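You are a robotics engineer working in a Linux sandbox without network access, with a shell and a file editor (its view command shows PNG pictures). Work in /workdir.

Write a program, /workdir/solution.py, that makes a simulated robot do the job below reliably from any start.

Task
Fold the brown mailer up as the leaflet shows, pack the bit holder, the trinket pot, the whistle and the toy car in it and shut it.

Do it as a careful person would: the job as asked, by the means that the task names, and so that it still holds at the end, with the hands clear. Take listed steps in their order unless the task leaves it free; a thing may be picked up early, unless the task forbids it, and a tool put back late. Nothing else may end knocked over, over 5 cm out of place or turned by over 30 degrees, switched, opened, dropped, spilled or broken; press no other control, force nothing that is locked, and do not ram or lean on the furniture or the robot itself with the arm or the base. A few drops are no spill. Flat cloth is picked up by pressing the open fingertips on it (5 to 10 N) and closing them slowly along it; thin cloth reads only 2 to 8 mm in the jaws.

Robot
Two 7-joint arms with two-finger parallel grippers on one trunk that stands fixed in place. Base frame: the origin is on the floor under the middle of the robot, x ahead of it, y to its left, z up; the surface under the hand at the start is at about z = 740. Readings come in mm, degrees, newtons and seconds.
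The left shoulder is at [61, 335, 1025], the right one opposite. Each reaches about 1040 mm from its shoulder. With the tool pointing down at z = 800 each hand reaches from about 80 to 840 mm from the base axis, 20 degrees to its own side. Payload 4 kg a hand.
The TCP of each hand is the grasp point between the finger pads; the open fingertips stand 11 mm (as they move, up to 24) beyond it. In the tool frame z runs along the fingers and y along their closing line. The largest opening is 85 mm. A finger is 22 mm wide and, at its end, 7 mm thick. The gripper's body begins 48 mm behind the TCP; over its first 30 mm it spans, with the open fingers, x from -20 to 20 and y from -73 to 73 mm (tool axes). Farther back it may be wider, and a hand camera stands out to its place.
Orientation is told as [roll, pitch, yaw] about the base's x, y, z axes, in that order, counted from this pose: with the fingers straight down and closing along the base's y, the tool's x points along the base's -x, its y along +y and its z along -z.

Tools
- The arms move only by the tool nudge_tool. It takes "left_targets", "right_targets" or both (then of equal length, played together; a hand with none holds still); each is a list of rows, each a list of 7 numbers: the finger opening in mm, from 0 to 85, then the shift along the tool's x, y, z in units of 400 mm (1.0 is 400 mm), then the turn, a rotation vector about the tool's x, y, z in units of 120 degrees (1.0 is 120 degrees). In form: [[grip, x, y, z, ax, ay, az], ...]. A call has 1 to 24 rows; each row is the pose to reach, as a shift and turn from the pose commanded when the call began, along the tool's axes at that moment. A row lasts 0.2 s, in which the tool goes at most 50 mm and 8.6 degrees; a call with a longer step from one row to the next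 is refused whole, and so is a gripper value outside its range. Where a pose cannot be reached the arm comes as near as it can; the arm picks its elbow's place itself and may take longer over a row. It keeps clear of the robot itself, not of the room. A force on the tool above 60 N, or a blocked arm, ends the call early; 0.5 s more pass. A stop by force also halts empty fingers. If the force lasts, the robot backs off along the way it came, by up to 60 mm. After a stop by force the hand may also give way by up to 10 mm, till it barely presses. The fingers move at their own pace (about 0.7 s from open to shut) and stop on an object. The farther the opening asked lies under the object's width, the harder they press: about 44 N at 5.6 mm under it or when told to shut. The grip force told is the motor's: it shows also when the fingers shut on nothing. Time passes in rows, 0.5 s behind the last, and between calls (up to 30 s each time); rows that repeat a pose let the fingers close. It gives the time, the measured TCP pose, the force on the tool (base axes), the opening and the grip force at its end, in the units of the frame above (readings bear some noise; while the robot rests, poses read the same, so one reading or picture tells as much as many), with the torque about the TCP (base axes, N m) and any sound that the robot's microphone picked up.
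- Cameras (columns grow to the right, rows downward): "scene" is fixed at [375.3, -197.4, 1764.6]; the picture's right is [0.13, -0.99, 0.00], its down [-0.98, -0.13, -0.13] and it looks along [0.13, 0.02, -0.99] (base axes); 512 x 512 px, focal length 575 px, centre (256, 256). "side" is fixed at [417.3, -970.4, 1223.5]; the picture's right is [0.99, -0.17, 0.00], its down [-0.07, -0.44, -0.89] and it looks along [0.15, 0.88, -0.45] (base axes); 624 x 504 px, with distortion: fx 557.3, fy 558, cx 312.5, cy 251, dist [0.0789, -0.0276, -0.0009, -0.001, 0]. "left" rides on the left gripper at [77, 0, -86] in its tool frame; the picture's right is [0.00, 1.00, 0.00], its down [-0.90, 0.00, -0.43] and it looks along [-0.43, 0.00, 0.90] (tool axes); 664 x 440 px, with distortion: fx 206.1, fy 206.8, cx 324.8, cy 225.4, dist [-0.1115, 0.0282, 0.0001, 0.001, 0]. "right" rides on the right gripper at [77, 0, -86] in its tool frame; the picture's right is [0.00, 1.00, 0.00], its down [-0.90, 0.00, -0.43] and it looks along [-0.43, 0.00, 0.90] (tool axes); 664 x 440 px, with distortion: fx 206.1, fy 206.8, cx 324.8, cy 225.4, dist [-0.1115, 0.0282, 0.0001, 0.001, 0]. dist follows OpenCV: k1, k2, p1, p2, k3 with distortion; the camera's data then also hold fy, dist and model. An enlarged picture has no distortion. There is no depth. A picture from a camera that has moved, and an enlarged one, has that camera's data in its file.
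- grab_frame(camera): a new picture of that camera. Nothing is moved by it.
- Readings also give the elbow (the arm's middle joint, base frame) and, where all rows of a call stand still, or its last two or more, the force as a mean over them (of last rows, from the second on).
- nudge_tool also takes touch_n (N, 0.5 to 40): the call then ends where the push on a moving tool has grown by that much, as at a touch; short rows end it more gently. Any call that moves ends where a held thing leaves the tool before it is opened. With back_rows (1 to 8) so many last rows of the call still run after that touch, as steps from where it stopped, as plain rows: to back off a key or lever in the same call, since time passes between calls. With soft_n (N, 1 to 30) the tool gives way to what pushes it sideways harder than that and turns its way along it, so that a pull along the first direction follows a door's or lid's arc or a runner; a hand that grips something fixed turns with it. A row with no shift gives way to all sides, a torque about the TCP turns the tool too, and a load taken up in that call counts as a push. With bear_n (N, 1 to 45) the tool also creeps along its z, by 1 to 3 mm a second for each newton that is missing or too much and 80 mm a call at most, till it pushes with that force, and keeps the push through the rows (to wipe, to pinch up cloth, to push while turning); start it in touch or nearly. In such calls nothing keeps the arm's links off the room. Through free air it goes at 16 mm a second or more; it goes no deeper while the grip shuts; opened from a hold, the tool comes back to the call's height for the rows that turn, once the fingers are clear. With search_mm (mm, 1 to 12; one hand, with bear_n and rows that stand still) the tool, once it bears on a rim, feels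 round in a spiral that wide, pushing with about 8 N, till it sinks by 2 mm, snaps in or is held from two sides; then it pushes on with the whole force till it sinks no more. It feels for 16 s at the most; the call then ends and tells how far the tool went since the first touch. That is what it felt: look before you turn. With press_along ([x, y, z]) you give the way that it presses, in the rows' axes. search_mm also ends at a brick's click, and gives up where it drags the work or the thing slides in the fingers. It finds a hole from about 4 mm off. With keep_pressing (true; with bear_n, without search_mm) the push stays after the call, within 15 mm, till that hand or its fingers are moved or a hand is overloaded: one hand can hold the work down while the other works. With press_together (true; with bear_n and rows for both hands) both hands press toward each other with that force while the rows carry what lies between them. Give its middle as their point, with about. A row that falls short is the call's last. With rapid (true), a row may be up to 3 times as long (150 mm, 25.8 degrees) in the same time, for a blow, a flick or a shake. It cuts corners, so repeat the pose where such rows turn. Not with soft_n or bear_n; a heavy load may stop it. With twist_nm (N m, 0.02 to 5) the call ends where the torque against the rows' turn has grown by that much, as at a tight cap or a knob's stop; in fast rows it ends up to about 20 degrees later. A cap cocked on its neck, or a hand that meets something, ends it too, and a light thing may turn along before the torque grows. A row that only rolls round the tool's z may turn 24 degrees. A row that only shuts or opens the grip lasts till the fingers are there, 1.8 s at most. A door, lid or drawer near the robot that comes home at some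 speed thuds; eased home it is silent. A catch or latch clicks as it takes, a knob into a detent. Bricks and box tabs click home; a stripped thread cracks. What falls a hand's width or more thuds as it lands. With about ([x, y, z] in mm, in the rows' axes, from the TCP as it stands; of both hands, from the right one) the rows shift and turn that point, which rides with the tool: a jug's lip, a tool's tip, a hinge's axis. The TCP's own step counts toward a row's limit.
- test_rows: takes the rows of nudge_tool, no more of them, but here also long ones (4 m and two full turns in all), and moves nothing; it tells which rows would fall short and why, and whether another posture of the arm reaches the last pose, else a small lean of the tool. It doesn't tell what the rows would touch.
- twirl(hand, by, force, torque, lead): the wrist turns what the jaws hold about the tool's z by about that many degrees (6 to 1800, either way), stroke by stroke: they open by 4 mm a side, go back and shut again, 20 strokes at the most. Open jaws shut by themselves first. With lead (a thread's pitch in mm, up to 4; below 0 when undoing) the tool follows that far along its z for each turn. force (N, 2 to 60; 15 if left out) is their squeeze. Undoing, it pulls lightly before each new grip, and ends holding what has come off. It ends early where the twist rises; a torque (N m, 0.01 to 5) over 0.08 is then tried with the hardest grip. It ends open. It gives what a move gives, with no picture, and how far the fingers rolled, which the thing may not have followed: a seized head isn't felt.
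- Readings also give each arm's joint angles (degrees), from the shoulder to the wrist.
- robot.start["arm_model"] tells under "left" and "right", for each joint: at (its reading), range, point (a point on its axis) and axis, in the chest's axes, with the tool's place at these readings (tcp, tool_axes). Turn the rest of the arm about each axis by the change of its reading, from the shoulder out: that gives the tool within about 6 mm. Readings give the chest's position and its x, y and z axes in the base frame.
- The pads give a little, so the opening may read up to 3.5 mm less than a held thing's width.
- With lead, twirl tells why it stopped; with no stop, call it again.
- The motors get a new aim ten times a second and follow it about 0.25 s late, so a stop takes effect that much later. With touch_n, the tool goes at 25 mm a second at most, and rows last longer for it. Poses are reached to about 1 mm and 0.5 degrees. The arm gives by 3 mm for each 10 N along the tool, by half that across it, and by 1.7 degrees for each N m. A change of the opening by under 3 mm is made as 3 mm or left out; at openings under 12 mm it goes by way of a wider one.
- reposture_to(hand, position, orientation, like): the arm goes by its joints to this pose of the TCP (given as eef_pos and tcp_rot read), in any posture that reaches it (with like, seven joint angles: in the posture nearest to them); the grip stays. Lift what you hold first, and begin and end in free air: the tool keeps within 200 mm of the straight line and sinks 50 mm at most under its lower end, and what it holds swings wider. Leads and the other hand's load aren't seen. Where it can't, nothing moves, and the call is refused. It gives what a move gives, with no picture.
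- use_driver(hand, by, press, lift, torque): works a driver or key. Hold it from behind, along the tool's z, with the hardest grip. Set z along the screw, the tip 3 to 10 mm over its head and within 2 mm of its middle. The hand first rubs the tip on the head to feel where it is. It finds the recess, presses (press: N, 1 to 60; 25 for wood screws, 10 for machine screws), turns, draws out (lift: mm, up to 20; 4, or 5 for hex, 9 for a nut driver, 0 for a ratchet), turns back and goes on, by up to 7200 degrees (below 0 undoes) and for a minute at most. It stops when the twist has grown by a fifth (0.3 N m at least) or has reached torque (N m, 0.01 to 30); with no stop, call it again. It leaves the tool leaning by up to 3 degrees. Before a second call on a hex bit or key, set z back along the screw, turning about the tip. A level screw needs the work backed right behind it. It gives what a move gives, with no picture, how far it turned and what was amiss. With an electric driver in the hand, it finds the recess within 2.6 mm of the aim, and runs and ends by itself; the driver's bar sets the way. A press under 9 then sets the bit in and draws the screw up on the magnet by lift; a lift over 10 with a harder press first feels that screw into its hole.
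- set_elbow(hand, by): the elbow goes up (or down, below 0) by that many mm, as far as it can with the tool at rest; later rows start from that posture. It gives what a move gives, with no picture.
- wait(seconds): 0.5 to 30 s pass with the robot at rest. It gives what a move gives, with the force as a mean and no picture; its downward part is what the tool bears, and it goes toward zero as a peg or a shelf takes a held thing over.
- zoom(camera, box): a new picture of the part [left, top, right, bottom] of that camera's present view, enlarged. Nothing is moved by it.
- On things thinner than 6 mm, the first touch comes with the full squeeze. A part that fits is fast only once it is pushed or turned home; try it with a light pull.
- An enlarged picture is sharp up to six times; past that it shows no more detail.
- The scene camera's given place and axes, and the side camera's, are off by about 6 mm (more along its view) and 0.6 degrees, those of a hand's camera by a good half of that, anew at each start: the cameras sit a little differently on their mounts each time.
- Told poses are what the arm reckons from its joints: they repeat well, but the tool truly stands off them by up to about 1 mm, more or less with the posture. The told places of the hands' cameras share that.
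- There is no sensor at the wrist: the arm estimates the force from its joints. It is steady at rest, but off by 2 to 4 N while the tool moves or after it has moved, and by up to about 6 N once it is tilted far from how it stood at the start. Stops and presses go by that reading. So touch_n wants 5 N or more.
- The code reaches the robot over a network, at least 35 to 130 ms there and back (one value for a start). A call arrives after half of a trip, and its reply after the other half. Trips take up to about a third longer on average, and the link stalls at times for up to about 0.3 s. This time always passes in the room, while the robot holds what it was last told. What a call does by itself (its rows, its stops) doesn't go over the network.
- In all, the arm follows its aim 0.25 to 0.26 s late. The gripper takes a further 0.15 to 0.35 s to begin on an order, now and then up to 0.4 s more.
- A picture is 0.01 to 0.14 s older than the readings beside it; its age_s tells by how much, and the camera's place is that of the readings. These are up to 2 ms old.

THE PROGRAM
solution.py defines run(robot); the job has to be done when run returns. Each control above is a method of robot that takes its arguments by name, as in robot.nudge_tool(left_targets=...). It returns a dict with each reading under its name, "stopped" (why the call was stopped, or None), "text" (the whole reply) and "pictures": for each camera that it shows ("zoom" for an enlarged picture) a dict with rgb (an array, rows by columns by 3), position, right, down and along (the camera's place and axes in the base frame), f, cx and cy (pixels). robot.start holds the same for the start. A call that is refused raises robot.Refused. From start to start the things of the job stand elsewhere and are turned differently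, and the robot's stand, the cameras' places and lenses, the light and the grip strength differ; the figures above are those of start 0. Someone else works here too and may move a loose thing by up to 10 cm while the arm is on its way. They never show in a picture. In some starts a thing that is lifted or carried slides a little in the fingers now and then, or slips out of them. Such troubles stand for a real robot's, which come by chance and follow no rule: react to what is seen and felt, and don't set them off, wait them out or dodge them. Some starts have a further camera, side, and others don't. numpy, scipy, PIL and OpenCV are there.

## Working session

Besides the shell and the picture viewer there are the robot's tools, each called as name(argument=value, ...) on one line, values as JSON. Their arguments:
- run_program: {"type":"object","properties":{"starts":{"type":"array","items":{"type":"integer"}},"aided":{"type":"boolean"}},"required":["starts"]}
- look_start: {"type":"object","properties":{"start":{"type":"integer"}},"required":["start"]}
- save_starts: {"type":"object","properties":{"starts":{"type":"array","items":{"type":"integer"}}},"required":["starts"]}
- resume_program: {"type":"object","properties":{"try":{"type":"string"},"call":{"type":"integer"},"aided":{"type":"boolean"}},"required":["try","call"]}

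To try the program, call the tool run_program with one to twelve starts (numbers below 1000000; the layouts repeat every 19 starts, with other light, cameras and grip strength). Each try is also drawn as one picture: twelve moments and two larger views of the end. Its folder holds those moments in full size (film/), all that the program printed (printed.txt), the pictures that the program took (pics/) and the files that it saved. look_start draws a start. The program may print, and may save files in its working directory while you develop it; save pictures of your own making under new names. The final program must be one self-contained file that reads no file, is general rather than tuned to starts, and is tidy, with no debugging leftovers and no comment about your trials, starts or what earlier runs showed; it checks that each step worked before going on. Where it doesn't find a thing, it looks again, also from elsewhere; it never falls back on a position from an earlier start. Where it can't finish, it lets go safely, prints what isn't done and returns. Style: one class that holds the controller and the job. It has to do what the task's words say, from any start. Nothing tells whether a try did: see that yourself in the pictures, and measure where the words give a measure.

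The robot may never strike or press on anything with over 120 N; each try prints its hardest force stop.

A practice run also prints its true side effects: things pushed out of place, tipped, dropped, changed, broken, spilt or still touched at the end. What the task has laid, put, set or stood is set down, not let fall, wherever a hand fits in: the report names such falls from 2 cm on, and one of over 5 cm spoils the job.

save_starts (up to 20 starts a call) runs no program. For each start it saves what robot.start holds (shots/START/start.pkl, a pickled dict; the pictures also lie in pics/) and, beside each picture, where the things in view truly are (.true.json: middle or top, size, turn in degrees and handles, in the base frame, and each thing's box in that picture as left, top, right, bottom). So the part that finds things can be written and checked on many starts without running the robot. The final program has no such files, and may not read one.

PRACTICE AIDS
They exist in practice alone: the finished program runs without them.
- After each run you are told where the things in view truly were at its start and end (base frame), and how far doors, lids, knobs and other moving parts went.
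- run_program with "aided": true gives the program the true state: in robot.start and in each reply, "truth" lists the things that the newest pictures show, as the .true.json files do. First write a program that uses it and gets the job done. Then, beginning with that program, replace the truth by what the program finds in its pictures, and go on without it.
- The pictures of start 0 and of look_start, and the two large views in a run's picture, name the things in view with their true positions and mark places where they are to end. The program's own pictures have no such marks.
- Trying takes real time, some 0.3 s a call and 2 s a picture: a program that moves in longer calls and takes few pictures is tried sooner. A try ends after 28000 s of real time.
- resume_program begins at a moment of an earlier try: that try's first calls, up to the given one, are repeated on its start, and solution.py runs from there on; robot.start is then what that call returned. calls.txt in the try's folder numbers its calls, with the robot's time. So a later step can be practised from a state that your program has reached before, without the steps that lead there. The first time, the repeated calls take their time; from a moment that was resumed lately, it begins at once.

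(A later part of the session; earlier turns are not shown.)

```bash
cd /workdir; cat dev/lib.py
```

```text
import re
import numpy as np
from scipy.spatial.transform import Rotation as Rot
R0=np.diag([-1.,1,-1])
def rot(axis,deg):
    a=np.array({'x':[1,0,0],'y':[0,1,0],'z':[0,0,1]}[axis] if isinstance(axis,str) else axis,float)
    return Rot.from_rotvec(a/np.linalg.norm(a)*np.radians(deg)).as_matrix()
def V(*a): return np.array(a,float)
def unit(a): a=np.array(a,float); return a/np.linalg.norm(a)
def frame(z,cam):
    z=unit(z); x=np.array(cam,float); x=unit(x-z*(x@z)); return np.column_stack([x,np.cross(z,x),z])
SH={'back wall':'B','front wall':'F','left back ear':'LBe','right back ear':'RBe','left front ear':'LFe','right front ear':'RFe','lid':'lid','tuck flap':'tuck','left lid wing':'Lw','right lid wing':'Rw','left outer wall':'Lo','left wall top':'Lt','left inner wall':'Li','right outer wall':'Ro','right wall top':'Rt','right inner wall':'Ri'}
class Lab:
    def __init__(s,robot):
        s.robot=robot; s.r=robot.start; s.T={}; s.n=0; s.show='lr'; s.off={'left':V(0,0,24),'right':V(0,0,24)}; s.lastbox=None
        s.take(robot.start)
        s.cmd={h:s.meas(h) for h in('left','right')}
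        s.grip={h:(0 if s.r[h+'_width']<2 else round(s.r[h+'_width'])) for h in('left','right')}
        for h in s.grip: s.grip[h]=min(85,s.grip[h])
    def take(s,r):
        if 'left_eef_pos' in r: s.r=r
        t=r.get('truth')
        if t is not None:
            if isinstance(t,dict): t=t.get('things',t)
            s.seen={x['name']:x for x in t}; s.T.update(s.seen)
        return r
    def meas(s,h):
        return np.array(s.r[h+'_eef_pos'],float),Rot.from_euler('xyz',s.r[h+'_tcp_rot'],degrees=True).as_matrix()@R0
    def force(s,h): return np.array(s.r[h+'_contact_force'],float)
    def box(s):
        m=s.T['brown mailer']; s.O=V(m['centre'][0],m['centre'][1],740); s.Rb=rot('z',m['yaw'])
    def P(s,x,y,z): return s.O+s.Rb@V(x,y,z)
    def D(s,x,y,z): return s.Rb@V(x,y,z)
    def tip(s,xyz,z=(0,0,-1),cam=(0,-1,0),off=(0,0,24),g=None):
        R=s.Rb@frame(z,cam); return (s.P(*xyz)-R@V(*off),R,g,V(*off))
    def rep(s,tag=''):
        m=s.seen.get('brown mailer',{})
        a=' '.join(f"{v}={s.seen['brown mailer '+k]['now']:.0f}" for k,v in SH.items() if 'brown mailer '+k in s.seen and abs(s.seen['brown mailer '+k]['now'])>0.4)
        b=f"box={m.get('centre')},{m.get('yaw')},{m.get('tilt')}"; o=f"[{s.n}] {tag} {b if b!=s.lastbox else ''} {a}"; s.lastbox=b
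        for h in('left','right'):
            if h[0] not in s.show: continue
            p,R=s.meas(h); o+=f" | {h[0]} {np.round(s.Rb.T@(p+R@s.off[h]-s.O),1).tolist()} F={np.round(s.Rb.T@s.force(h)).astype(int).tolist()} w={s.r[h+'_width']}"
        ex=[l[:110] for l in s.r['text'].split('\n') if not l.startswith(('left','right','chest','time_s'))]
        print(o,*ex)
    def call(s,name,**k):
        s.n+=1; return s.take(getattr(s.robot,name)(**k))
    def go(s,left=None,right=None,step=45,turn=8,hold=0,**kw):
        W={h:([w] if isinstance(w,tuple) else w) for h,w in(('left',left),('right',right)) if w is not None}
        for h in W:
            if len(W[h][-1])>3: s.off[h]=W[h][-1][3]
        n=max(len(w) for w in W.values()); rows={h:[] for h in W}
        cur={h:(*s.cmd[h],s.grip[h]) for h in W}
        for i in range(n):
            nx={}
            for h in W:
                w=W[h][min(i,len(W[h])-1)]; nx[h]=(w[0],w[1],cur[h][2] if len(w)<3 or w[2] is None else w[2])
            k=max(1,*[int(np.ceil(max(np.linalg.norm(nx[h][0]-cur[h][0])/step,np.degrees(Rot.from_matrix(cur[h][1].T@nx[h][1]).magnitude())/turn)-1e-6)) for h in W])
            for h in W:
                rv=Rot.from_matrix(cur[h][1].T@nx[h][1]).as_rotvec()
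                for j in range(1,k+1):
                    f=j/k; rows[h].append((cur[h][0]*(1-f)+nx[h][0]*f,cur[h][1]@Rot.from_rotvec(rv*f).as_matrix(),nx[h][2]))
            cur=nx
        for h in W: rows[h]+=[rows[h][-1]]*hold
        N=len(next(iter(rows.values()))); per=int(np.ceil(N/np.ceil(N/21))); a=0
        while a<N:
            arg={}
            for h in W:
                p,R=s.cmd[h]; seg=rows[h][a:a+per]
                k=int(np.ceil(max(np.linalg.norm(seg[0][0]-p)/49,np.degrees(Rot.from_matrix(R.T@seg[0][1]).magnitude())/8.5)))
                if k>1 and not kw.get('rapid'):
                    rv=Rot.from_matrix(R.T@seg[0][1]).as_rotvec(); pre=[(p+(seg[0][0]-p)*j/3,R@Rot.from_rotvec(rv*j/3).as_matrix(),seg[0][2]) for j in(1,2)]
                else: pre=[]
                arg[h]=(pre,seg)
            m=max(len(v[0]) for v in arg.values())
            arg={h+'_targets':[[float(g),*(s.cmd[h][1].T@(q-s.cmd[h][0])/400).tolist(),*(Rot.from_matrix(s.cmd[h][1].T@Q).as_rotvec(degrees=True)/120).tolist()] for q,Q,g in (pre or [seg[0]]*m)+seg] for h,(pre,seg) in arg.items()}
            r=s.call('nudge_tool',**arg,**kw); short=[l for l in r['text'].split('\n') if 'out of reach' in l or 'short by' in l]
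            for h in W:
                q,Q,g=rows[h][a:a+per][-1]; s.cmd[h]=(q,Q); s.grip[h]=g
                if r['stopped'] or short or 'bear_n' in kw or 'soft_n' in kw: s.cmd[h]=s.meas(h)
            if short: print('SHORT',s.n,short); raise SystemExit
            if r['stopped'] and 'left the tool' in r['stopped'] and not getattr(s,'carry',0):
                a+=max(0,int(re.search(r'stopped in row (\d+)',r['text']).group(1))-1-m); continue
            if r['stopped']:
                if 'touch_n' not in kw: print('STOP',s.n,r['stopped'][:150])
                break
            a+=per
        return r
    def rel(s,h,d,g=None): return (s.cmd[h][0]+s.D(*d),s.cmd[h][1],g)
    def shot(s,cam='side',at=None,size=220):
        if at is None: return s.call('grab_frame',camera=cam)
        c=s.cams[cam]; d=s.P(*at)-c['position']; z=d@c['along']
        u=c['cx']+c['f']*(d@c['right'])/z; v=c['cy']+c['f']*(d@c['down'])/z; w=size*c['f']/z/2
        H,Wd=c['rgb'].shape[:2]
        return s.call('zoom',camera=cam,box=[int(max(0,u-w)),int(max(0,v-w)),int(min(Wd,u+w)),int(min(H,v+w))])
def tipz(g): return float(np.sqrt(57.15**2-(g/2-5.9)**2)-32.85)
def sd(a): return np.sin(np.radians(a))
def cd(a): return np.cos(np.radians(a))
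def finger(s,xyz,n,tilt,g,cam):
    """pose with the inner tip edge of one finger at xyz; its pad faces along n (level), leaning back by tilt"""
    n=unit(n); z=n*sd(tilt)+V(0,0,-1)*cd(tilt); R=frame(z,cam); sg=-np.sign(R[:,1]@(n*cd(tilt)+V(0,0,1)*sd(tilt)))
    return s.tip(xyz,z=z,cam=cam,off=(0,sg*g/2,tipz(g)),g=g)

def st(s,h='right'):
    p,R=s.meas(h); q=s.Rb.T@(p+R@s.off[h]-s.O); F=s.Rb.T@s.force(h)
    return f"({q[0]:.1f},{q[1]:.1f},{q[2]:.1f}|{F[0]:.0f},{F[1]:.0f},{F[2]:.0f})"

def lean(s,xyz,toward,tilt,g,cam):
    """fingertips' middle at xyz; the hand leans toward `toward` by tilt"""
    z=-unit(toward)*sd(tilt)+V(0,0,-1)*cd(tilt)
    return s.tip(xyz,z=z,cam=cam,off=(0,0,tipz(g)),g=g)
def press(s,h,n,**k):
    R=s.cmd[h][1]
    return s.go(**{h:s.rel(h,(0,0,0))},hold=k.pop('hold',5),bear_n=n,press_along=(R.T@V(0,0,-1)).tolist(),**k)
def up(s,h,dz): return s.go(**{h:s.rel(h,(0,0,dz))})
def ang(s,k):
    for n,v in SH.items():
        if v==k: return s.T['brown mailer '+n]['now']
def drag(s,h,at,to,g=70,n=12):
    s.box(); s.go(**{h:s.tip((at[0],at[1],80),off=(0,0,tipz(g)),g=g)}); s.go(**{h:s.tip((at[0],at[1],6),off=(0,0,tipz(g)),g=g)})
    press(s,h,n); s.rep('drag pressed')
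    p,R=s.cmd[h]; Rn=rot('z',to[2]); d=Rn@s.Rb.T
    s.go(**{h:(V(to[0],to[1],740)+d@(p-s.O),d@R)},step=10,turn=4,bear_n=n); s.rep('dragged')
    up(s,h,80); s.box()

OUT={'left':V(-1,0,0),'right':V(1,0,0)}; Z=V(0,0,1); SG={'left':-1,'right':1}; OTHER={'left':'right','right':'left'}
def sync(s,*hs):
    for h in hs: s.cmd[h]=s.meas(h)
def joints(s): return ' '.join(str([int(a) for a in s.r[h+'_joint angles']]) for h in('left','right'))
def posture(s,h,p,R,j7,j3=-30):
    e=Rot.from_matrix(R@R0).as_euler('xyz',degrees=True)
    s.call('reposture_to',hand=h,position=list(map(float,p)),orientation=e.tolist(),like=[5,25,j3,85,13,75,j7]); sync(s,h)
def pusher(s,h,xyz,n,tilt=0,g=0,side=0,cam=None):
    n=unit(n); z=n*sd(tilt)-Z*cd(tilt); z=rot('y',SG[h]*side)@z
    if cam is None: cam=V(0,1,0) if n[0] else -OUT[h]
    m=frame(z,cam).T@n
    return s.tip(xyz,z=z,cam=cam,off=(0,-np.sign(m[1])*g/2,tipz(g)) if g else (0,np.sign(m[1])*7,tipz(0)),g=g)
def standby(s,h,y,cam='in',x=180,z=130,g=0):
    return s.tip((SG[h]*x,y,z),cam={'in':-OUT[h],'fwd':V(0,1,0),'back':V(0,-1,0)}[cam],g=g)
def fast(s,**k): return s.go(step=100,turn=18,rapid=True,**k)
def holder(s,h,x,y,z,t=30,g=30): return lean(s,(x,y,z+11*sd(t)),OUT[h],t,g,-OUT[h])
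def hold(s,h,x,y,t=30,g=30,n=25,hi=75,**other):
    s.go(**{h:holder(s,h,x,y,hi,t,g)},**other); sync(s,h); s.go(**{h:holder(s,h,x,y,5,t,g)}); press(s,h,n,keep_pressing=True)
def letgo(s,h,dz=80):
    up(s,h,dz); sync(s,h)
def lift(s,h,H,u,L,pre=9,top=42,log='',cam=None,under=True):
    H=V(*H,0); u=V(*u,0); T=lambda d,z:pusher(s,h,H+u*d+Z*z,-u,-2,cam=cam)
    s.go(**{h:[T(L+6,70),T(L+6,8)]}); sync(s,h); s.go(**{h:[T(L+6,-2.5),T(L-pre,-2),T(L-pre,-1),T(L-pre,0)]},step=5); log+=' edge'+st(s,h)
    s.go(**{h:[T((L-pre)*cd(a),(L-pre+2)*sd(a)) for a in np.linspace(0,top,7)[1:]]}); s.rep(log+' lifted'+st(s,h))
    s.go(**{h:[T((L+8)*cd(top),(L+8)*sd(top)),T(L+8,L*sd(top))]+[T(L+6,2)]*under})
def arc(s,h,H,u,L,a,ov,tilt=0,side=0,cam=None):
    H=V(*H,0); u=V(*u,0)
    if a<90-tilt: d,z=L*cd(a)+1.4*sd(a)-ov*sd(tilt),1.4+L*sd(a)-1.4*cd(a)-ov*cd(tilt)
    else: d,z=(L-ov)*cd(a)+1.4*sd(a),1.4+(L-ov)*sd(a)-1.4*cd(a)
    return pusher(s,h,H+u*d+Z*max(z,2),-u,tilt,0,side,cam)
def sweep(s,h,H,u,L,a0,a1,ov=13,tilt=0,out=20):
    o=lambda a:np.interp(a,[50,120],[0,out])
    s.go(**{h:[arc(s,h,H,u,L,a,ov,*((tilt+o(a),0) if u[0] else (tilt,o(a)))) for a in np.linspace(a0,a1,int(abs(a1-a0)/9)+2)]})
def park(s):
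    posture(s,'right',V(430,-330,1000),rot('z',-90)@R0,70); posture(s,'left',V(430,200,1000),rot('z',90)@R0,60); print(joints(s),s.r['time_s'])
def flap(s,h,H,u,L,**k):
    lift(s,h,H,u,L,**k); sweep(s,h,H,u,L,12,130); s.rep('over'+st(s,h))
    s.call('wait',seconds=6); sweep(s,h,H,u,L,130,60); up(s,h,60); s.rep('set')
def ear(s,h,fb,r=42,top=130,t=45):
    sg=SG[h]; H=V(sg*95,fb*67.5,36)
    def E(a,dz=0,gap=0):
        psi=np.interp(a,[60,130],[0,25]); d=V(sg*cd(a),-fb*sd(a),0); n=V(sg*sd(a),fb*cd(a),0); w=V(sg*cd(psi),-fb*sd(psi),0)
        return s.tip(H+r*d+n*(1.4+gap+7*abs(cd(a+psi)))+Z*dz,z=-w*sd(t)-Z*cd(t),cam=-w,off=(11,0,24),g=0)
    s.go(**{h:[E(0,70,14),E(0,0,14)]}); sync(s,h)
    s.go(**{h:[E(a) for a in np.linspace(0,top,14)]}); s.rep('ear'+st(s,h)); s.call('wait',seconds=6)
    s.go(**{h:[E(a) for a in np.linspace(top,60,7)]+[E(60,0,15),E(60,60,30)]}); s.rep('set')

def slant(s,h,xyz,t,fwd=0,g=0,cam=None):
    """closed tip's middle at xyz, hand leaning outward by t and toward +y by fwd"""
    z=rot('x',-fwd)@(-OUT[h]*sd(t)-Z*cd(t))
    return s.tip(xyz,z=z,cam=-OUT[h]+Z*0.3 if cam is None else cam,off=(0,0,tipz(g)),g=g)
def hold2(s,h,x,y,t,fwd=0,n=30,hi=70,z=0,**other):
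    zz=z+5+11*sd(t)+7*abs(sd(fwd))
    s.go(**{h:slant(s,h,(x,y,hi),t,fwd)},**other); sync(s,h); s.go(**{h:slant(s,h,(x,y,zz),t,fwd)}); press(s,h,n,keep_pressing=True)
def park(s):
    posture(s,'right',V(430,-330,1000),rot('z',-90)@R0,70)
    s.call('reposture_to',hand='left',position=[430,200,1000],orientation=[0,0,90],like=[47,14,34,100,-9,67,80]); sync(s,'left'); print(joints(s),s.r['time_s'])
def hinge(p,axis,a):
    T=np.eye(4); T[:3,:3]=rot(axis,a); T[:3,3]=p; return T
def Tlid(B,L): return hinge((0,61.4,1.4),'x',B)@hinge((0,58,0),'x',L)
def Twing(sg,B,L,W): return Tlid(B,L)@hinge((sg*86,0,0),'y',-sg*W)
def onpanel(s,T,p,back,cam,g):
    return s.tip(T[:3,:3]@V(*p)+T[:3,3],z=-T[:3,:3]@V(*back),cam=T[:3,:3]@V(*cam),off=(0,0,24),g=g)
def el(s): return ' el'+str([int(a) for a in s.r['left_elbow']])
FRONT=V(0,-1,0); BACK=V(0,1,0)
def Tlid(B,L): return hinge((0,61.4,2.8),'x',B)@hinge((0,58,0),'x',L)
def Twing(sg,B,L,W): return Tlid(B,L)@hinge((sg*86,0,0),'y',-sg*W)
def backwall(s):
    fast(s,left=standby(s,'left',165),right=standby(s,'right',200,'fwd'))
    hold(s,'left',-20,175,30,40,n=30); W=('right',(86,205),(1,0),49); lift(s,*W); sweep(s,*W,12,66,out=0); sweep(s,*W,66,25,out=0)
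    s.go(right=s.rel('right',(15,0,70))); letgo(s,'left'); s.box()
    G=lambda B,L,W,g,r=28:onpanel(s,Twing(1,B,L,W),(r,84,-1.4),(cd(15),sd(15),0),(0,1,0),g)
    s.go(left=slant(s,'left',(-50,-42,90),10,-10),right=G(0,0,50,40,90))
    hold2(s,'left',-50,-42,10,-10,n=35); s.rep('held'+st(s,'left')+el(s)); print(joints(s))
    s.go(right=[G(0,0,42,40,65),G(0,0,42,40,48),G(0,0,50,34)]); s.go(right=G(0,0,50,0),hold=3); s.carry=1
    s.go(right=[G(*a,0) for a in ((10,0,48),(20,0,42),(30,0,35),(45,0,25),(60,0,15),(75,-2,8),(90,-7,0),(110,-18,-5),(125,-28,-10))],step=20,turn=6)
    for a in ((135,-36,-12),(143,-42,-12),(150,-48,-12)): s.go(right=G(*a,0),step=20,turn=5); s.rep(f'{a}'+st(s)+st(s,'left'))
    print(joints(s)); s.call('wait',seconds=6); s.go(right=[G(125,-35,-12,0),G(100,-25,-12,0),G(80,-15,-5,0)]); s.go(right=G(80,-15,-5,40),hold=2); s.carry=0; s.go(right=G(80,-15,-5,40,100)); s.rep('set')
def shift(s,h,x,y,at=(0,0),out=0):
    s.box(); s.go(**{h:slant(s,h,(*at,90),out)}); sync(s,h); s.go(**{h:slant(s,h,(*at,6+11*sd(out)),out)}); press(s,h,10)
    p,R=s.cmd[h]; d=V(x,y,740)-s.O; s.go(**{h:(p+d*(1+5/np.linalg.norm(d)),R)},step=8,bear_n=10,press_along=(R.T@-Z).tolist()); letgo(s,h); s.rep('shifted'); s.box()
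def frontwall(s,pre=20):
    T=lambda y,z:pusher(s,'right',(35,y,z),(0,1,0),-2); L=58; E=-119.4
    hold2(s,'left',-15,15,30,n=44,hi=90,right=T(E-6,90)); s.go(right=T(E-6,8)); sync(s,'right'); print(joints(s),el(s),st(s,'left'))
    s.go(right=[T(E-6,-2.5),T(E+2,-2),T(E+pre,-1),T(E+pre,-0.5)],step=5); s.rep('edge'+st(s)+st(s,'left'))
    s.go(right=[T(-61.4-L*cd(a)+pre,(L-4)*sd(a)) for a in np.linspace(0,42,7)[1:]]); s.rep('top'+st(s)+st(s,'left'))
    s.go(right=[T(-115,36),T(E-8,36),T(E-6,2)]); s.box(); W=('right',(45,-61.4),(0,-1),58)
    sweep(s,*W,12,134,out=25); s.rep('over'+st(s)); s.call('wait',seconds=6); sweep(s,*W,134,60,out=25); s.go(right=s.rel('right',(40,-10,70))); s.rep('set')
def ear(s,h,fb,r=44,top=132):
    sg=SG[h]; H=V(sg*95,fb*68,36); out,fw=(30,-10) if fb>0 else (15,0)
    def E(a,dz=0,gap=0):
        d=V(sg*cd(a),-fb*sd(a),0); n=V(sg*sd(a),fb*cd(a),0); R=s.Rb.T@slant(s,h,H,out,0,cam=FRONT-OUT[h]*0.5)[1]; sup=11*abs(n@R[:,0])+7*abs(n@R[:,1])
        return slant(s,h,H+r*d+n*(1.4+gap+sup)+Z*dz,out,fw*np.clip(a/90,0,1),cam=FRONT-OUT[h]*0.5)
    a=E(0,0,12); s.go(**{h:[(a[0]+s.D(sg*50,0,90),*a[1:]),(a[0]+s.D(sg*30,0,20),*a[1:]),a]}); sync(s,h)
    s.go(**{h:[E(a) for a in np.linspace(0,top,14)]}); s.rep('ear'+st(s,h)+el(s)); print(joints(s)); s.call('wait',seconds=5)
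    s.go(**{h:[E(a) for a in np.linspace(top,60,7)]+[E(60,0,15),E(60,70,50)]}); s.rep('set')
def chain(al,th,d):
    u=lambda a:V(cd(a),sd(a)); p=al+th
    return V(98.3,2.8)+57.9*u(al)+6.9*u(al+th/2)+d*u(p)+2.8*u(p-90)
def roller(s,h,al,th,g=0,ov=14,fw=0,dx=0,dz=0):
    p=al+th
    if p<90: x,z=chain(al,th,55.4); z=max(z-ov,2)
    else: x,z=chain(al,th,55.4-ov)
    x+=g/2+np.interp(p,[170,190],[7,0])
    return s.tip((SG[h]*(x+dx),-4,z+dz),z=V(0,sd(fw),-cd(fw)),cam=BACK,off=(0,0,tipz(g)),g=g)
def side(s,h):
    o=OTHER[h]; sg=SG[h]; R=lambda *a,**k:roller(s,h,*a,**k)
    hold2(s,o,-sg*40,0,20,n=30,hi=90,**{h:R(0,0,dx=8,dz=100)}); print(joints(s),el(s))
    lift(s,h,(sg*156.2,0),(sg,0),62.5)
    for a in((0,15),(0,50),(20,50),(40,50),(60,52),(80,55),(90,65)): s.go(**{h:R(*a)},step=10); s.rep(f'{a}'+st(s,h))
    s.go(**{h:R(90,30,fw=10,dx=50)}); s.go(**{h:R(90,30,g=60,fw=10,dx=20)},hold=4); s.rep('open')
    for a in((90,50),(90,70),(90,90),(90,105),(90,120),(90,135)): s.go(**{h:R(*a,g=60,fw=10)},step=10); s.rep(f'{a}'+st(s,h))
    s.shot('scene',(0,30,60),350); print(joints(s),el(s))
    for th in(135,145,155,165,173,180):
        g=max(0,102-chain(90,th,41.4)[0]); s.go(**{h:R(90,th,g=g,fw=10)},step=10,hold=2); s.rep(f'pinch {th} {g:.0f} {s.r[h+"_width"]}'+st(s,h))
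    p=s.cmd[h]; s.go(**{h:(*p,0)},hold=2); s.rep(f'shut {s.r[h+"_width"]}'+st(s,h)); s.go(**{h:(*p,40)},hold=2); up(s,h,90); s.rep('side done'); s.shot('scene',(0,30,60),350)
def raiser(s,h,al,th,ov=20,dx=0,dz=0,fw=0):
    if al+th<90: x,z=chain(al,th,55.4); z=max(z-ov,4.5)
    else: x,z=chain(al,th,55.4-ov)
    return slant(s,h,(SG[h]*(x+9+dx),-4,z+dz),25,-fw,cam=BACK)
def side(s,h):
    o=OTHER[h]; sg=SG[h]; R=lambda *a,**k:roller(s,h,*a,**k); U=lambda *a,**k:raiser(s,h,*a,**k)
    hold2(s,o,-sg*40,0,20,n=30,hi=90,**{h:R(0,0,dx=8,dz=100)}); print(joints(s),el(s))
    lift(s,h,(sg*156.2,0),(sg,0),62.5,top=48,under=False)
    s.go(**{h:[U(0,15,dx=6,dz=40),U(0,15,dx=6)]})
    for a in((0,25),(0,38),(0,50),(10,50),(20,50),(40,50),(60,52),(80,55),(90,65)): s.go(**{h:U(*a)},step=10); s.rep(f'{a}'+st(s,h))
    s.go(**{h:U(70,25,dx=20)}); s.go(**{h:R(70,25,g=60,fw=10,dx=25)},hold=2); s.rep('open')
    for a in((70,30),(90,50),(90,70),(90,90),(90,105),(90,120),(90,135)): s.go(**{h:R(*a,g=60,fw=10)},step=10); s.rep(f'{a}'+st(s,h))
    s.shot('scene',(0,30,60),350); print(joints(s),el(s))
    for th in(135,145,155,165,173,180):
        g=max(0,102-chain(90,th,41.4)[0]); s.go(**{h:R(90,th,g=g,fw=10)},step=10,hold=2); s.rep(f'pinch {th} {g:.0f} {s.r[h+"_width"]}'+st(s,h))
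    p=s.cmd[h]; s.go(**{h:(*p,0)},hold=2); s.rep(f'shut {s.r[h+"_width"]}'+st(s,h)); s.go(**{h:(*p,40)},hold=2); up(s,h,90); s.rep('side done'); s.shot('scene',(0,30,60),350)
def rep(s,tag=''):
    m=s.seen.get('brown mailer',{}); old=getattr(s,'old',{}); now={v:round(s.seen['brown mailer '+k]['now']) for k,v in SH.items() if 'brown mailer '+k in s.seen}
    a=' '.join(f'{k}={v}' for k,v in now.items() if v!=old.get(k,0)); s.old={**old,**now}
    b=f"box={m.get('centre')},{m.get('yaw')},{m.get('tilt')}"; o=f"[{s.n}] {tag} {b if b!=s.lastbox else ''} {a}"; s.lastbox=b
    print(o,*[l[:110] for l in s.r['text'].split('\n') if not l.startswith(('left','right','chest','time_s'))])
Lab.rep=rep
def earpress(s,h,**other):
    def E(th,dz):
        y=61.4+53*cd(th)-33*sd(th); z=2.8+53*sd(th)+35*cd(th); g=min(85,2*y-7)
        return s.tip((SG[h]*104,0,z+dz),cam=-OUT[h],off=(0,0,tipz(g)),g=g)
    s.go(**{h:E(73,50)},**other); sync(s,h); s.go(**{h:E(73,5)})
    for th,dz in((73,-2),(79,-3),(85,-3),(91,-3)): s.go(**{h:E(th,dz)},hold=1); s.rep(f'earpress {th}'+st(s,h))
    press(s,h,20,keep_pressing=True); s.rep('pressed'+st(s,h))
def raise_side(s,h):
    o=OTHER[h]; sg=SG[h]; R=lambda *a,**k:roller(s,h,*a,**k); U=lambda *a,**k:raiser(s,h,*a,**k)
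    hold2(s,o,-sg*40,0,20,n=30,hi=90,**{h:R(0,0,dx=8,dz=100)}); print(joints(s),el(s))
    lift(s,h,(sg*156.2,0),(sg,0),62.5,top=48,under=False)
    s.go(**{h:[U(0,15,dx=6,dz=40),U(0,15,dx=6)]})
    s.go(**{h:[U(*a) for a in((0,25),(0,38),(0,50),(10,50),(20,50),(40,50),(60,52),(80,55),(90,65),(92,80),(92,95))]},step=10); s.rep('raised'+st(s,h))
    s.go(**{h:[U(90,65,dz=5),U(70,45,dz=25),U(70,45,dz=45)]}); s.go(**{h:R(60,50,g=60,fw=10,dx=15,dz=25)},hold=2); s.rep('open')
def roll(s,h):
    R=lambda *a,**k:roller(s,h,*a,**k)
    for a in((60,60),(75,70),(90,80),(90,105),(90,120),(90,135)): s.go(**{h:R(*a,g=60,fw=10)},step=10); s.rep(f'{a}'+st(s,h))
    print(joints(s),el(s)); s.shot(OTHER[h])
    for th in(135,145,155,165,173,180):
        g=max(0,102-chain(90,th,41.4)[0]); s.go(**{h:R(90,th,g=g,fw=10)},step=10,hold=2); s.rep(f'pinch {th} {g:.0f} {s.r[h+"_width"]}'+st(s,h))
    p=s.cmd[h]; s.go(**{h:(*p,0)},hold=2); s.rep(f'shut {s.r[h+"_width"]}'+st(s,h)); s.go(**{h:(*p,40)},hold=2); up(s,h,90); s.rep('side done'); s.shot(OTHER[h])
```

```bash
cd /workdir; cat dev/e10.py; echo ------; cat dev/e11.py; ls start0/pics; ls runs | tail -5
```

```text
def run(robot):
    s=Lab(robot); s.box(); s.cams=robot.start['pictures']; s.show=''
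    park(s); backwall(s); letgo(s,'left'); s.go(right=s.rel('right',(40,-60,60))); s.go(right=standby(s,'right',-40,z=150,x=230))
    shift(s,'left',520,-170,(-30,-15)); frontwall(s); s.box()
    s.go(right=slant(s,'right',(190,-70,130),15,cam=V(-.5,-1,0)))
    ear(s,'right',-1); ear(s,'right',1); letgo(s,'left',110); s.box()
    s.go(left=slant(s,'left',(-190,-70,130),15,cam=V(.5,-1,0)),right=slant(s,'right',(100,0,130),25))
    hold2(s,'right',30,0,25,n=25,hi=90); ear(s,'left',-1); ear(s,'left',1); letgo(s,'right',110); s.rep('ears done'); s.shot('scene',(0,30,60),450)
------
def run(robot):
    s=Lab(robot); s.shot('scene'); s.box(); s.cams=s.call('grab_frame',camera='scene')['pictures']; s.show=''
    s.go(left=slant(s,'left',(-200,0,150),0,cam=V(1,0,0)))
    raise_side(s,'left'); letgo(s,'right',100); s.box(); earpress(s,'right'); roll(s,'left'); letgo(s,'right'); s.rep('free'); s.shot('right')
000_left.json
000_left.png
000_right.json
000_right.png
000_scene.json
000_scene.png
000_side.json
000_side.png
032_start11
033_start11
034_start11
035_start11
036_start11
```

View /workdir/start0/pics/000_scene.png

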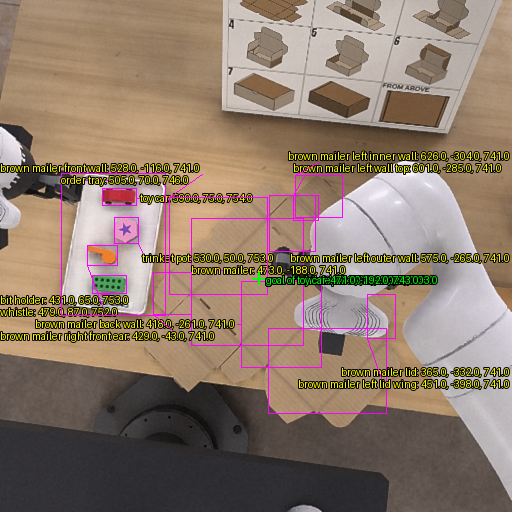

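```bash
cd /workdir; ls pics; cat runs/035_start11/printed.txt; echo; cat runs/036_start11/printed.txt; cat dev/mont.py
```

```text
all.png
m.png
m1.png
m2.png
[57, 42, 42, 90, -31, 60, -12] [-17, 50, -29, 98, 4, 37, 90]  el[221, 95, 1334]
[9]  edge(-217.0,1.0,-0.0|-11,-1,2) lifted(-197.7,0.7,43.1|-10,-2,5) box=[522.0, -170.0, 741.0],-83.0,0 B=72 F=74 LBe=71 RBe=74 RFe=75 Lt=13 Li=35
[12] (0, 25)(-223.0,-4.1,5.6|-3,-2,-0)  Lt=-1 Li=12
[13] (0, 38)(-219.3,-3.8,16.8|-6,-1,-1)  LFe=76 Lt=3 Li=19
[14] (0, 50)(-212.6,-3.7,26.7|-7,-3,1)  Lt=7 Li=27
[15] (10, 50)(-201.5,-4.0,43.9|-4,-1,-0)  Lo=5 Lt=12 Li=34
[16] (20, 50)(-188.5,-3.7,59.2|-6,-2,-0)  Lo=12 Lt=14 Li=39
[17] (40, 50)(-157.5,-4.0,81.7|-4,-0,-0)  Lo=29 Li=50
[18] (60, 52)(-125.5,-3.9,94.5|-4,-1,1)  Lo=48 Lt=13 Li=53
[19] (80, 55)(-92.1,-3.8,93.5|-3,-2,1)  B=68 F=72 LBe=78 LFe=80 Lo=65 Li=59
[20] (90, 65)(-72.2,-3.6,84.4|-3,-1,2)  LBe=83 LFe=84 Lo=76 Li=67
[22] open  LFe=76 Lo=49 Lt=3 Li=38
[23] (70, 30)(-150.3,-4.3,105.4|-2,-0,0)  LBe=74 LFe=77 Lo=58 Lt=6 Li=48
[24] (90, 50)(-102.0,-3.8,95.8|-4,-1,0)  B=67 LBe=86 LFe=86 Lo=81 Lt=9 Li=56
[25] (90, 70)(-92.7,-3.6,83.4|-0,1,2)  LBe=87 LFe=87 Lo=84 Lt=12 Li=68
[26] (90, 90)(-84.5,-4.0,68.7|-2,-1,2)  LBe=89 LFe=89 Lo=88 Li=80
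[27] (90, 105)(-81.7,-3.7,57.3|-1,-1,2)  LBe=93 LFe=93 Lo=91 Li=92
[28] (90, 120)(-81.1,-3.8,51.6|1,0,10)  B=68 LBe=92 LFe=92 Lt=10 Li=98
[29] (90, 135)(-80.8,-3.0,48.8|4,-1,15)  LBe=89 LFe=90 Lo=90 Li=101
[64, 52, 34, 78, -26, 49, -34] [-17, 50, -29, 98, 5, 36, 90]  el[209, 28, 1277]
[31] pinch 135 41 46.1(-75.7,-3.5,49.2|-2,-3,17)  LBe=92 LFe=92 Lo=91 Lt=8 Li=103
[32] pinch 145 36 44.8(-76.3,-3.3,48.7|-2,-3,23)  B=69 LBe=91 Li=105
[33] pinch 155 30 44.5(-77.1,-3.2,47.6|1,-4,28)  LBe=90 LFe=90 Lo=90 Lt=7 Li=106
[34] pinch 165 24 44.2(-77.4,-3.0,45.9|3,-6,31)  B=70 Lt=8 Li=107
[35] pinch 173 18 44.2(-77.6,-3.1,45.0|6,-4,31)  Lt=10
[36] pinch 180 13 43.2(-77.8,-2.9,43.5|8,-5,30)  B=71 Lt=11 Li=108
[37] shut 42.9(-78.2,-3.0,42.6|9,-4,30)  
[44] side done box=[522.0, -168.0, 741.0],-83.0,0 B=74 F=74 LBe=74 LFe=76 Lo=50 Lt=5 Li=65

[57, 41, 42, 90, -31, 60, -12] [-17, 50, -29, 98, 4, 36, 90]  el[221, 96, 1335]
[9]  edge(-216.9,1.8,-0.3|-12,-0,4) lifted(-197.6,1.7,42.6|-10,-1,4) box=[522.0, -170.0, 741.0],-83.0,0 B=72 F=74 LBe=71 RBe=74 RFe=75 Lt=13 Li=36
[13] raised(-63.1,-3.3,66.3|-1,-3,6)  B=68 F=72 LBe=87 LFe=86 Lo=80 Lt=11 Li=91
[15] open  LFe=76 Lo=37 Lt=1 Li=45
[19] earpress 73(103.8,0.2,62.1|-1,1,1)  Rw=1
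[20] earpress 79(103.7,0.6,60.2|0,-1,4)  RBe=73
[21] earpress 85(104.3,0.0,57.6|-1,1,5)  RBe=72
[22] earpress 91(104.1,0.5,54.9|-1,3,5)  B=85 Li=44
[23] pressed(104.1,5.2,44.8|1,4,16) box=[522.0, -170.0, 742.0],-83.0,0 B=92 F=86 RFe=74 Rw=-1
[24] (60, 60)(-146.1,-3.6,97.1|-2,-1,-1)  LBe=70
[25] (75, 70)(-115.5,-4.1,90.6|-2,-1,-2)  Rw=-2 Lo=0
[26] (90, 80)(-90.7,-3.6,75.5|-2,-0,-0)  
[27] (90, 105)(-81.4,-3.3,56.3|-2,0,1)  
[28] (90, 120)(-85.3,-3.1,45.4|-1,0,1)  
[29] (90, 135)(-91.2,-3.6,35.3|-1,-0,-0)  
[64, 53, 33, 78, -25, 48, -35] [-5, 41, -19, 98, 19, 41, 73]  el[212, 25, 1272]
[31] pinch 135 41 41.6(-82.0,-3.3,35.7|-2,0,-0)  F=87 LFe=83
[32] pinch 145 36 36.8(-84.1,-3.2,30.2|-0,1,-1)  Rw=-3
[33] pinch 155 30 30.7(-86.5,-3.3,25.3|-2,-0,1)  LFe=84
[34] pinch 165 24 24.0(-90.5,-3.6,21.7|0,-0,0)  
[35] pinch 173 18 18.9(-92.5,-3.0,19.8|1,-1,0)  
[36] pinch 180 13 14.1(-95.1,-3.8,19.1|1,0,-1)  
[37] shut 2.9(-95.3,-3.9,19.1|1,1,-1)  LFe=89
[39] side done  LBe=69 LFe=76 Rw=-4
[42] free box=[519.0, -170.0, 741.0],-84.0,0 Rw=1 Lo=11
import sys,glob
from PIL import Image,ImageDraw
d=sorted(glob.glob('/workdir/runs/*'))[-1] if sys.argv[1]=='last' else sorted(glob.glob('/workdir/runs/'+sys.argv[1]+'*'))[-1]
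pat=sys.argv[2] if len(sys.argv)>2 else ''
sz=int(sys.argv[3]) if len(sys.argv)>3 else 400
fs=[f for f in sorted(glob.glob(d+'/pics/*.png')) if not f.split('/')[-1].startswith('000') and pat in f.split('/')[-1]]
if len(sys.argv)>4: fs=eval('fs['+sys.argv[4]+']')
nc=min(len(fs),max(1,1600//sz)); nr=(len(fs)+nc-1)//nc
ims=[Image.open(f) for f in fs]; h=max(int(i.height*sz/max(i.size)) for i in ims)
W=Image.new('RGB',(sz*nc,h*nr))
for i,(f,im) in enumerate(zip(fs,ims)):
    k=sz/max(im.size); im=im.resize((int(im.width*k),int(im.height*k)),Image.LANCZOS); ImageDraw.Draw(im).text((2,2),f.split('/')[-1][:-4],fill='yellow'); W.paste(im,((i%nc)*sz,(i//nc)*h))
W.save('/workdir/pics/m.png'); print(d,len(fs))
```

```bash
cd /workdir; ls runs; ls runs/001*/pics runs/002*/pics runs/003*/pics 2>/dev/null | head -60
```

```text
002_start5
003_start6
004_start6
005_start6
006_start6
007_start6
008_start5
009_start6
010_start6
011_start6
012_start6
013_start6
014_start6
015_start6
016_start6
017_start6
018_start11
019_start18
020_start18
021_start6
022_start25
022_start44
022_start6
023_start6
024_start25
024_start6
025_start6
026_start6
027_start6
028_start6
029_start11
030_start11
031_start11
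032_start11
033_start11
034_start11
035_start11
036_start11
runs/002_start5/pics:
000_left.json
000_left.png
000_right.json
000_right.png
000_scene.json
000_scene.png
000_side.json
000_side.png
002_zoom.json
002_zoom.png
003_zoom.json
003_zoom.png
004_zoom.json
004_zoom.png
005_zoom.json
005_zoom.png
006_zoom.json
006_zoom.png
007_zoom.json
007_zoom.png
008_side.json
008_side.png

runs/003_start6/pics:
000_left.json
000_left.png
000_right.json
000_right.png
000_scene.json
000_scene.png
000_side.json
000_side.png
025_zoom.json
025_zoom.png
038_zoom.json
038_zoom.png
```

```bash
cd /workdir; python3 dev/mont.py 002 zoom 520
```

```text
/workdir/runs/002_start5 6
```

View /workdir/pics/m.png

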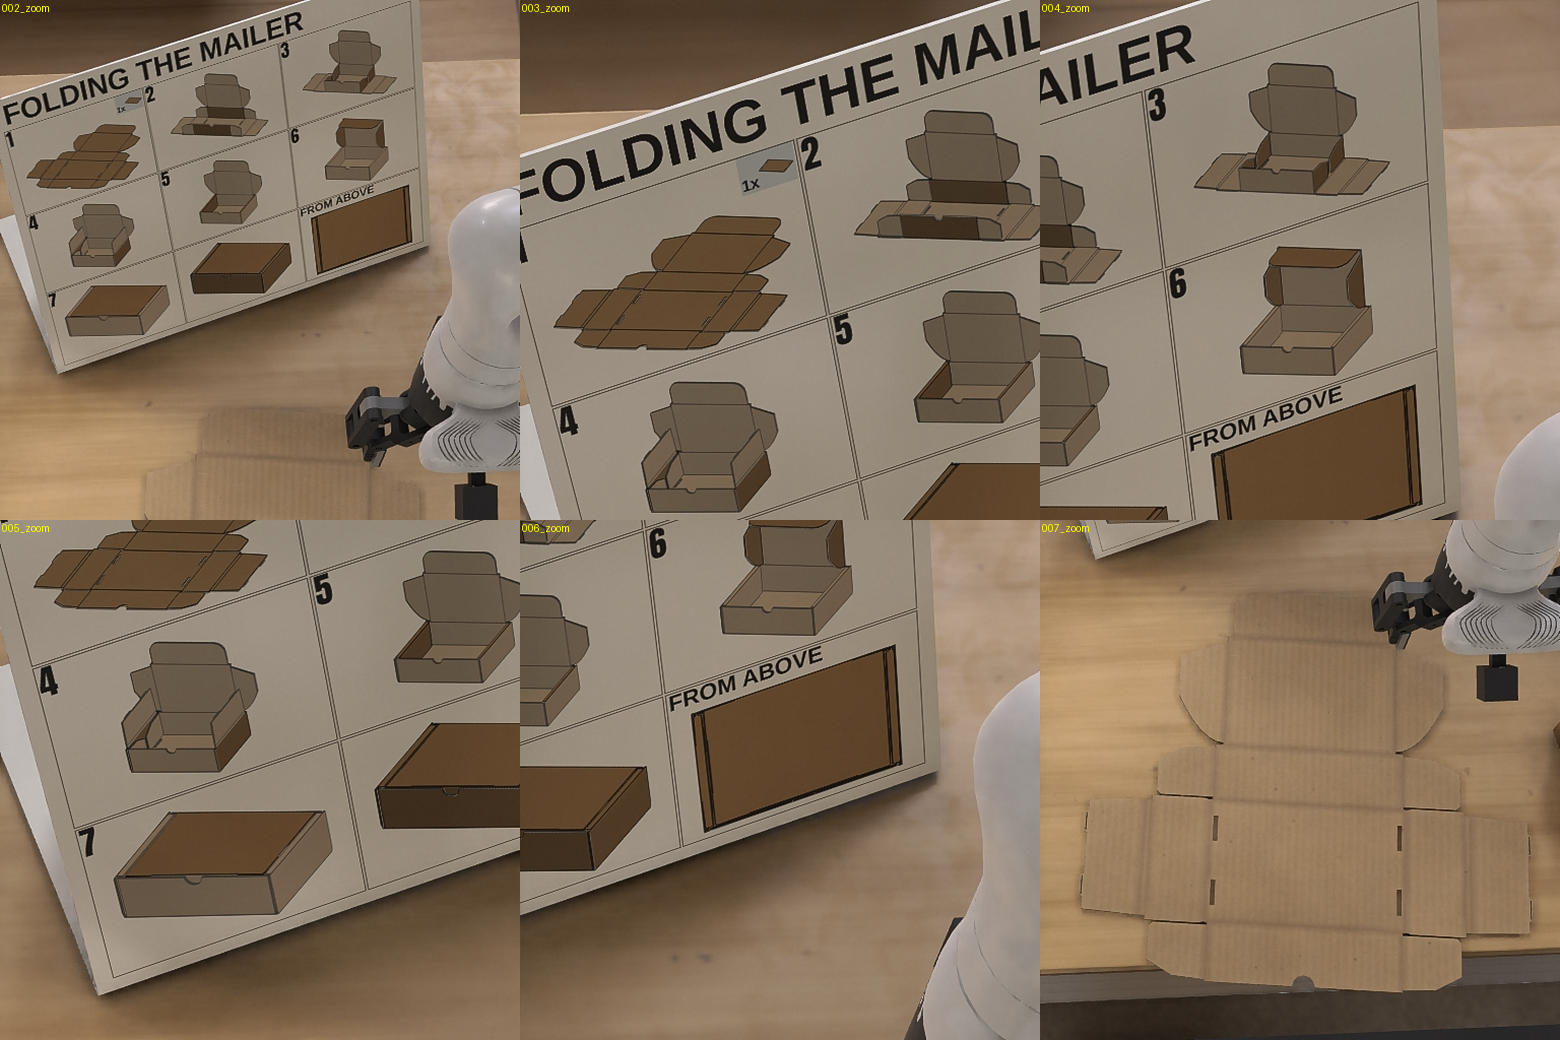

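```bash
cd /workdir; ls runs/036_start11 runs/036_start11/film runs/036_start11/pics; tail -50 runs/036_start11/calls.txt | cut -c1-150
```

```text
runs/036_start11:
calls.txt
film
film.png
pics
printed.txt
solution.py

runs/036_start11/film:
00_172s.png
01_173s.png
02_173s.png
03_174s.png
04_183s.png
05_194s.png
06_194s.png
07_205s.png
08_216s.png
09_228s.png
10_228s.png
11_239s.png

runs/036_start11/pics:
097_scene.json
097_scene.png
098_scene.json
098_scene.png
130_right.json
130_right.png
141_right.json
141_right.png
144_right.json
144_right.png
66 154.0 s wait
67 157.4 s nudge_tool
68 160.2 s nudge_tool
69 163.6 s nudge_tool
70 169.2 s wait
71 172.0 s nudge_tool
72 173.2 s nudge_tool
73 173.4 s grab_frame
74 173.5 s grab_frame
75 176.0 s nudge_tool
76 179.0 s nudge_tool
77 180.0 s nudge_tool
78 181.8 s nudge_tool
79 183.1 s nudge_tool
80 185.5 s nudge_tool
81 187.3 s nudge_tool
82 189.1 s nudge_tool
83 190.9 s nudge_tool
84 194.3 s nudge_tool
85 197.5 s nudge_tool
86 199.0 s nudge_tool
87 200.8 s nudge_tool
88 202.0 s nudge_tool
89 203.3 s nudge_tool
90 204.1 s nudge_tool
91 205.1 s nudge_tool
92 206.6 s nudge_tool
93 212.5 s nudge_tool
94 214.0 s nudge_tool
95 216.4 s nudge_tool
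96 218.6 s nudge_tool
97 220.0 s nudge_tool
98 221.2 s nudge_tool
99 222.4 s nudge_tool
100 223.4 s nudge_tool
101 224.5 s nudge_tool
102 224.6 s grab_frame
103 225.8 s nudge_tool
104 227.1 s nudge_tool
105 228.3 s nudge_tool
106 229.6 s nudge_tool
107 230.8 s nudge_tool
108 232.0 s nudge_tool
109 233.8 s nudge_tool
110 235.7 s nudge_tool
111 236.7 s nudge_tool
112 236.8 s grab_frame
113 237.9 s nudge_tool
114 238.7 s nudge_tool
115 238.8 s grab_frame
```

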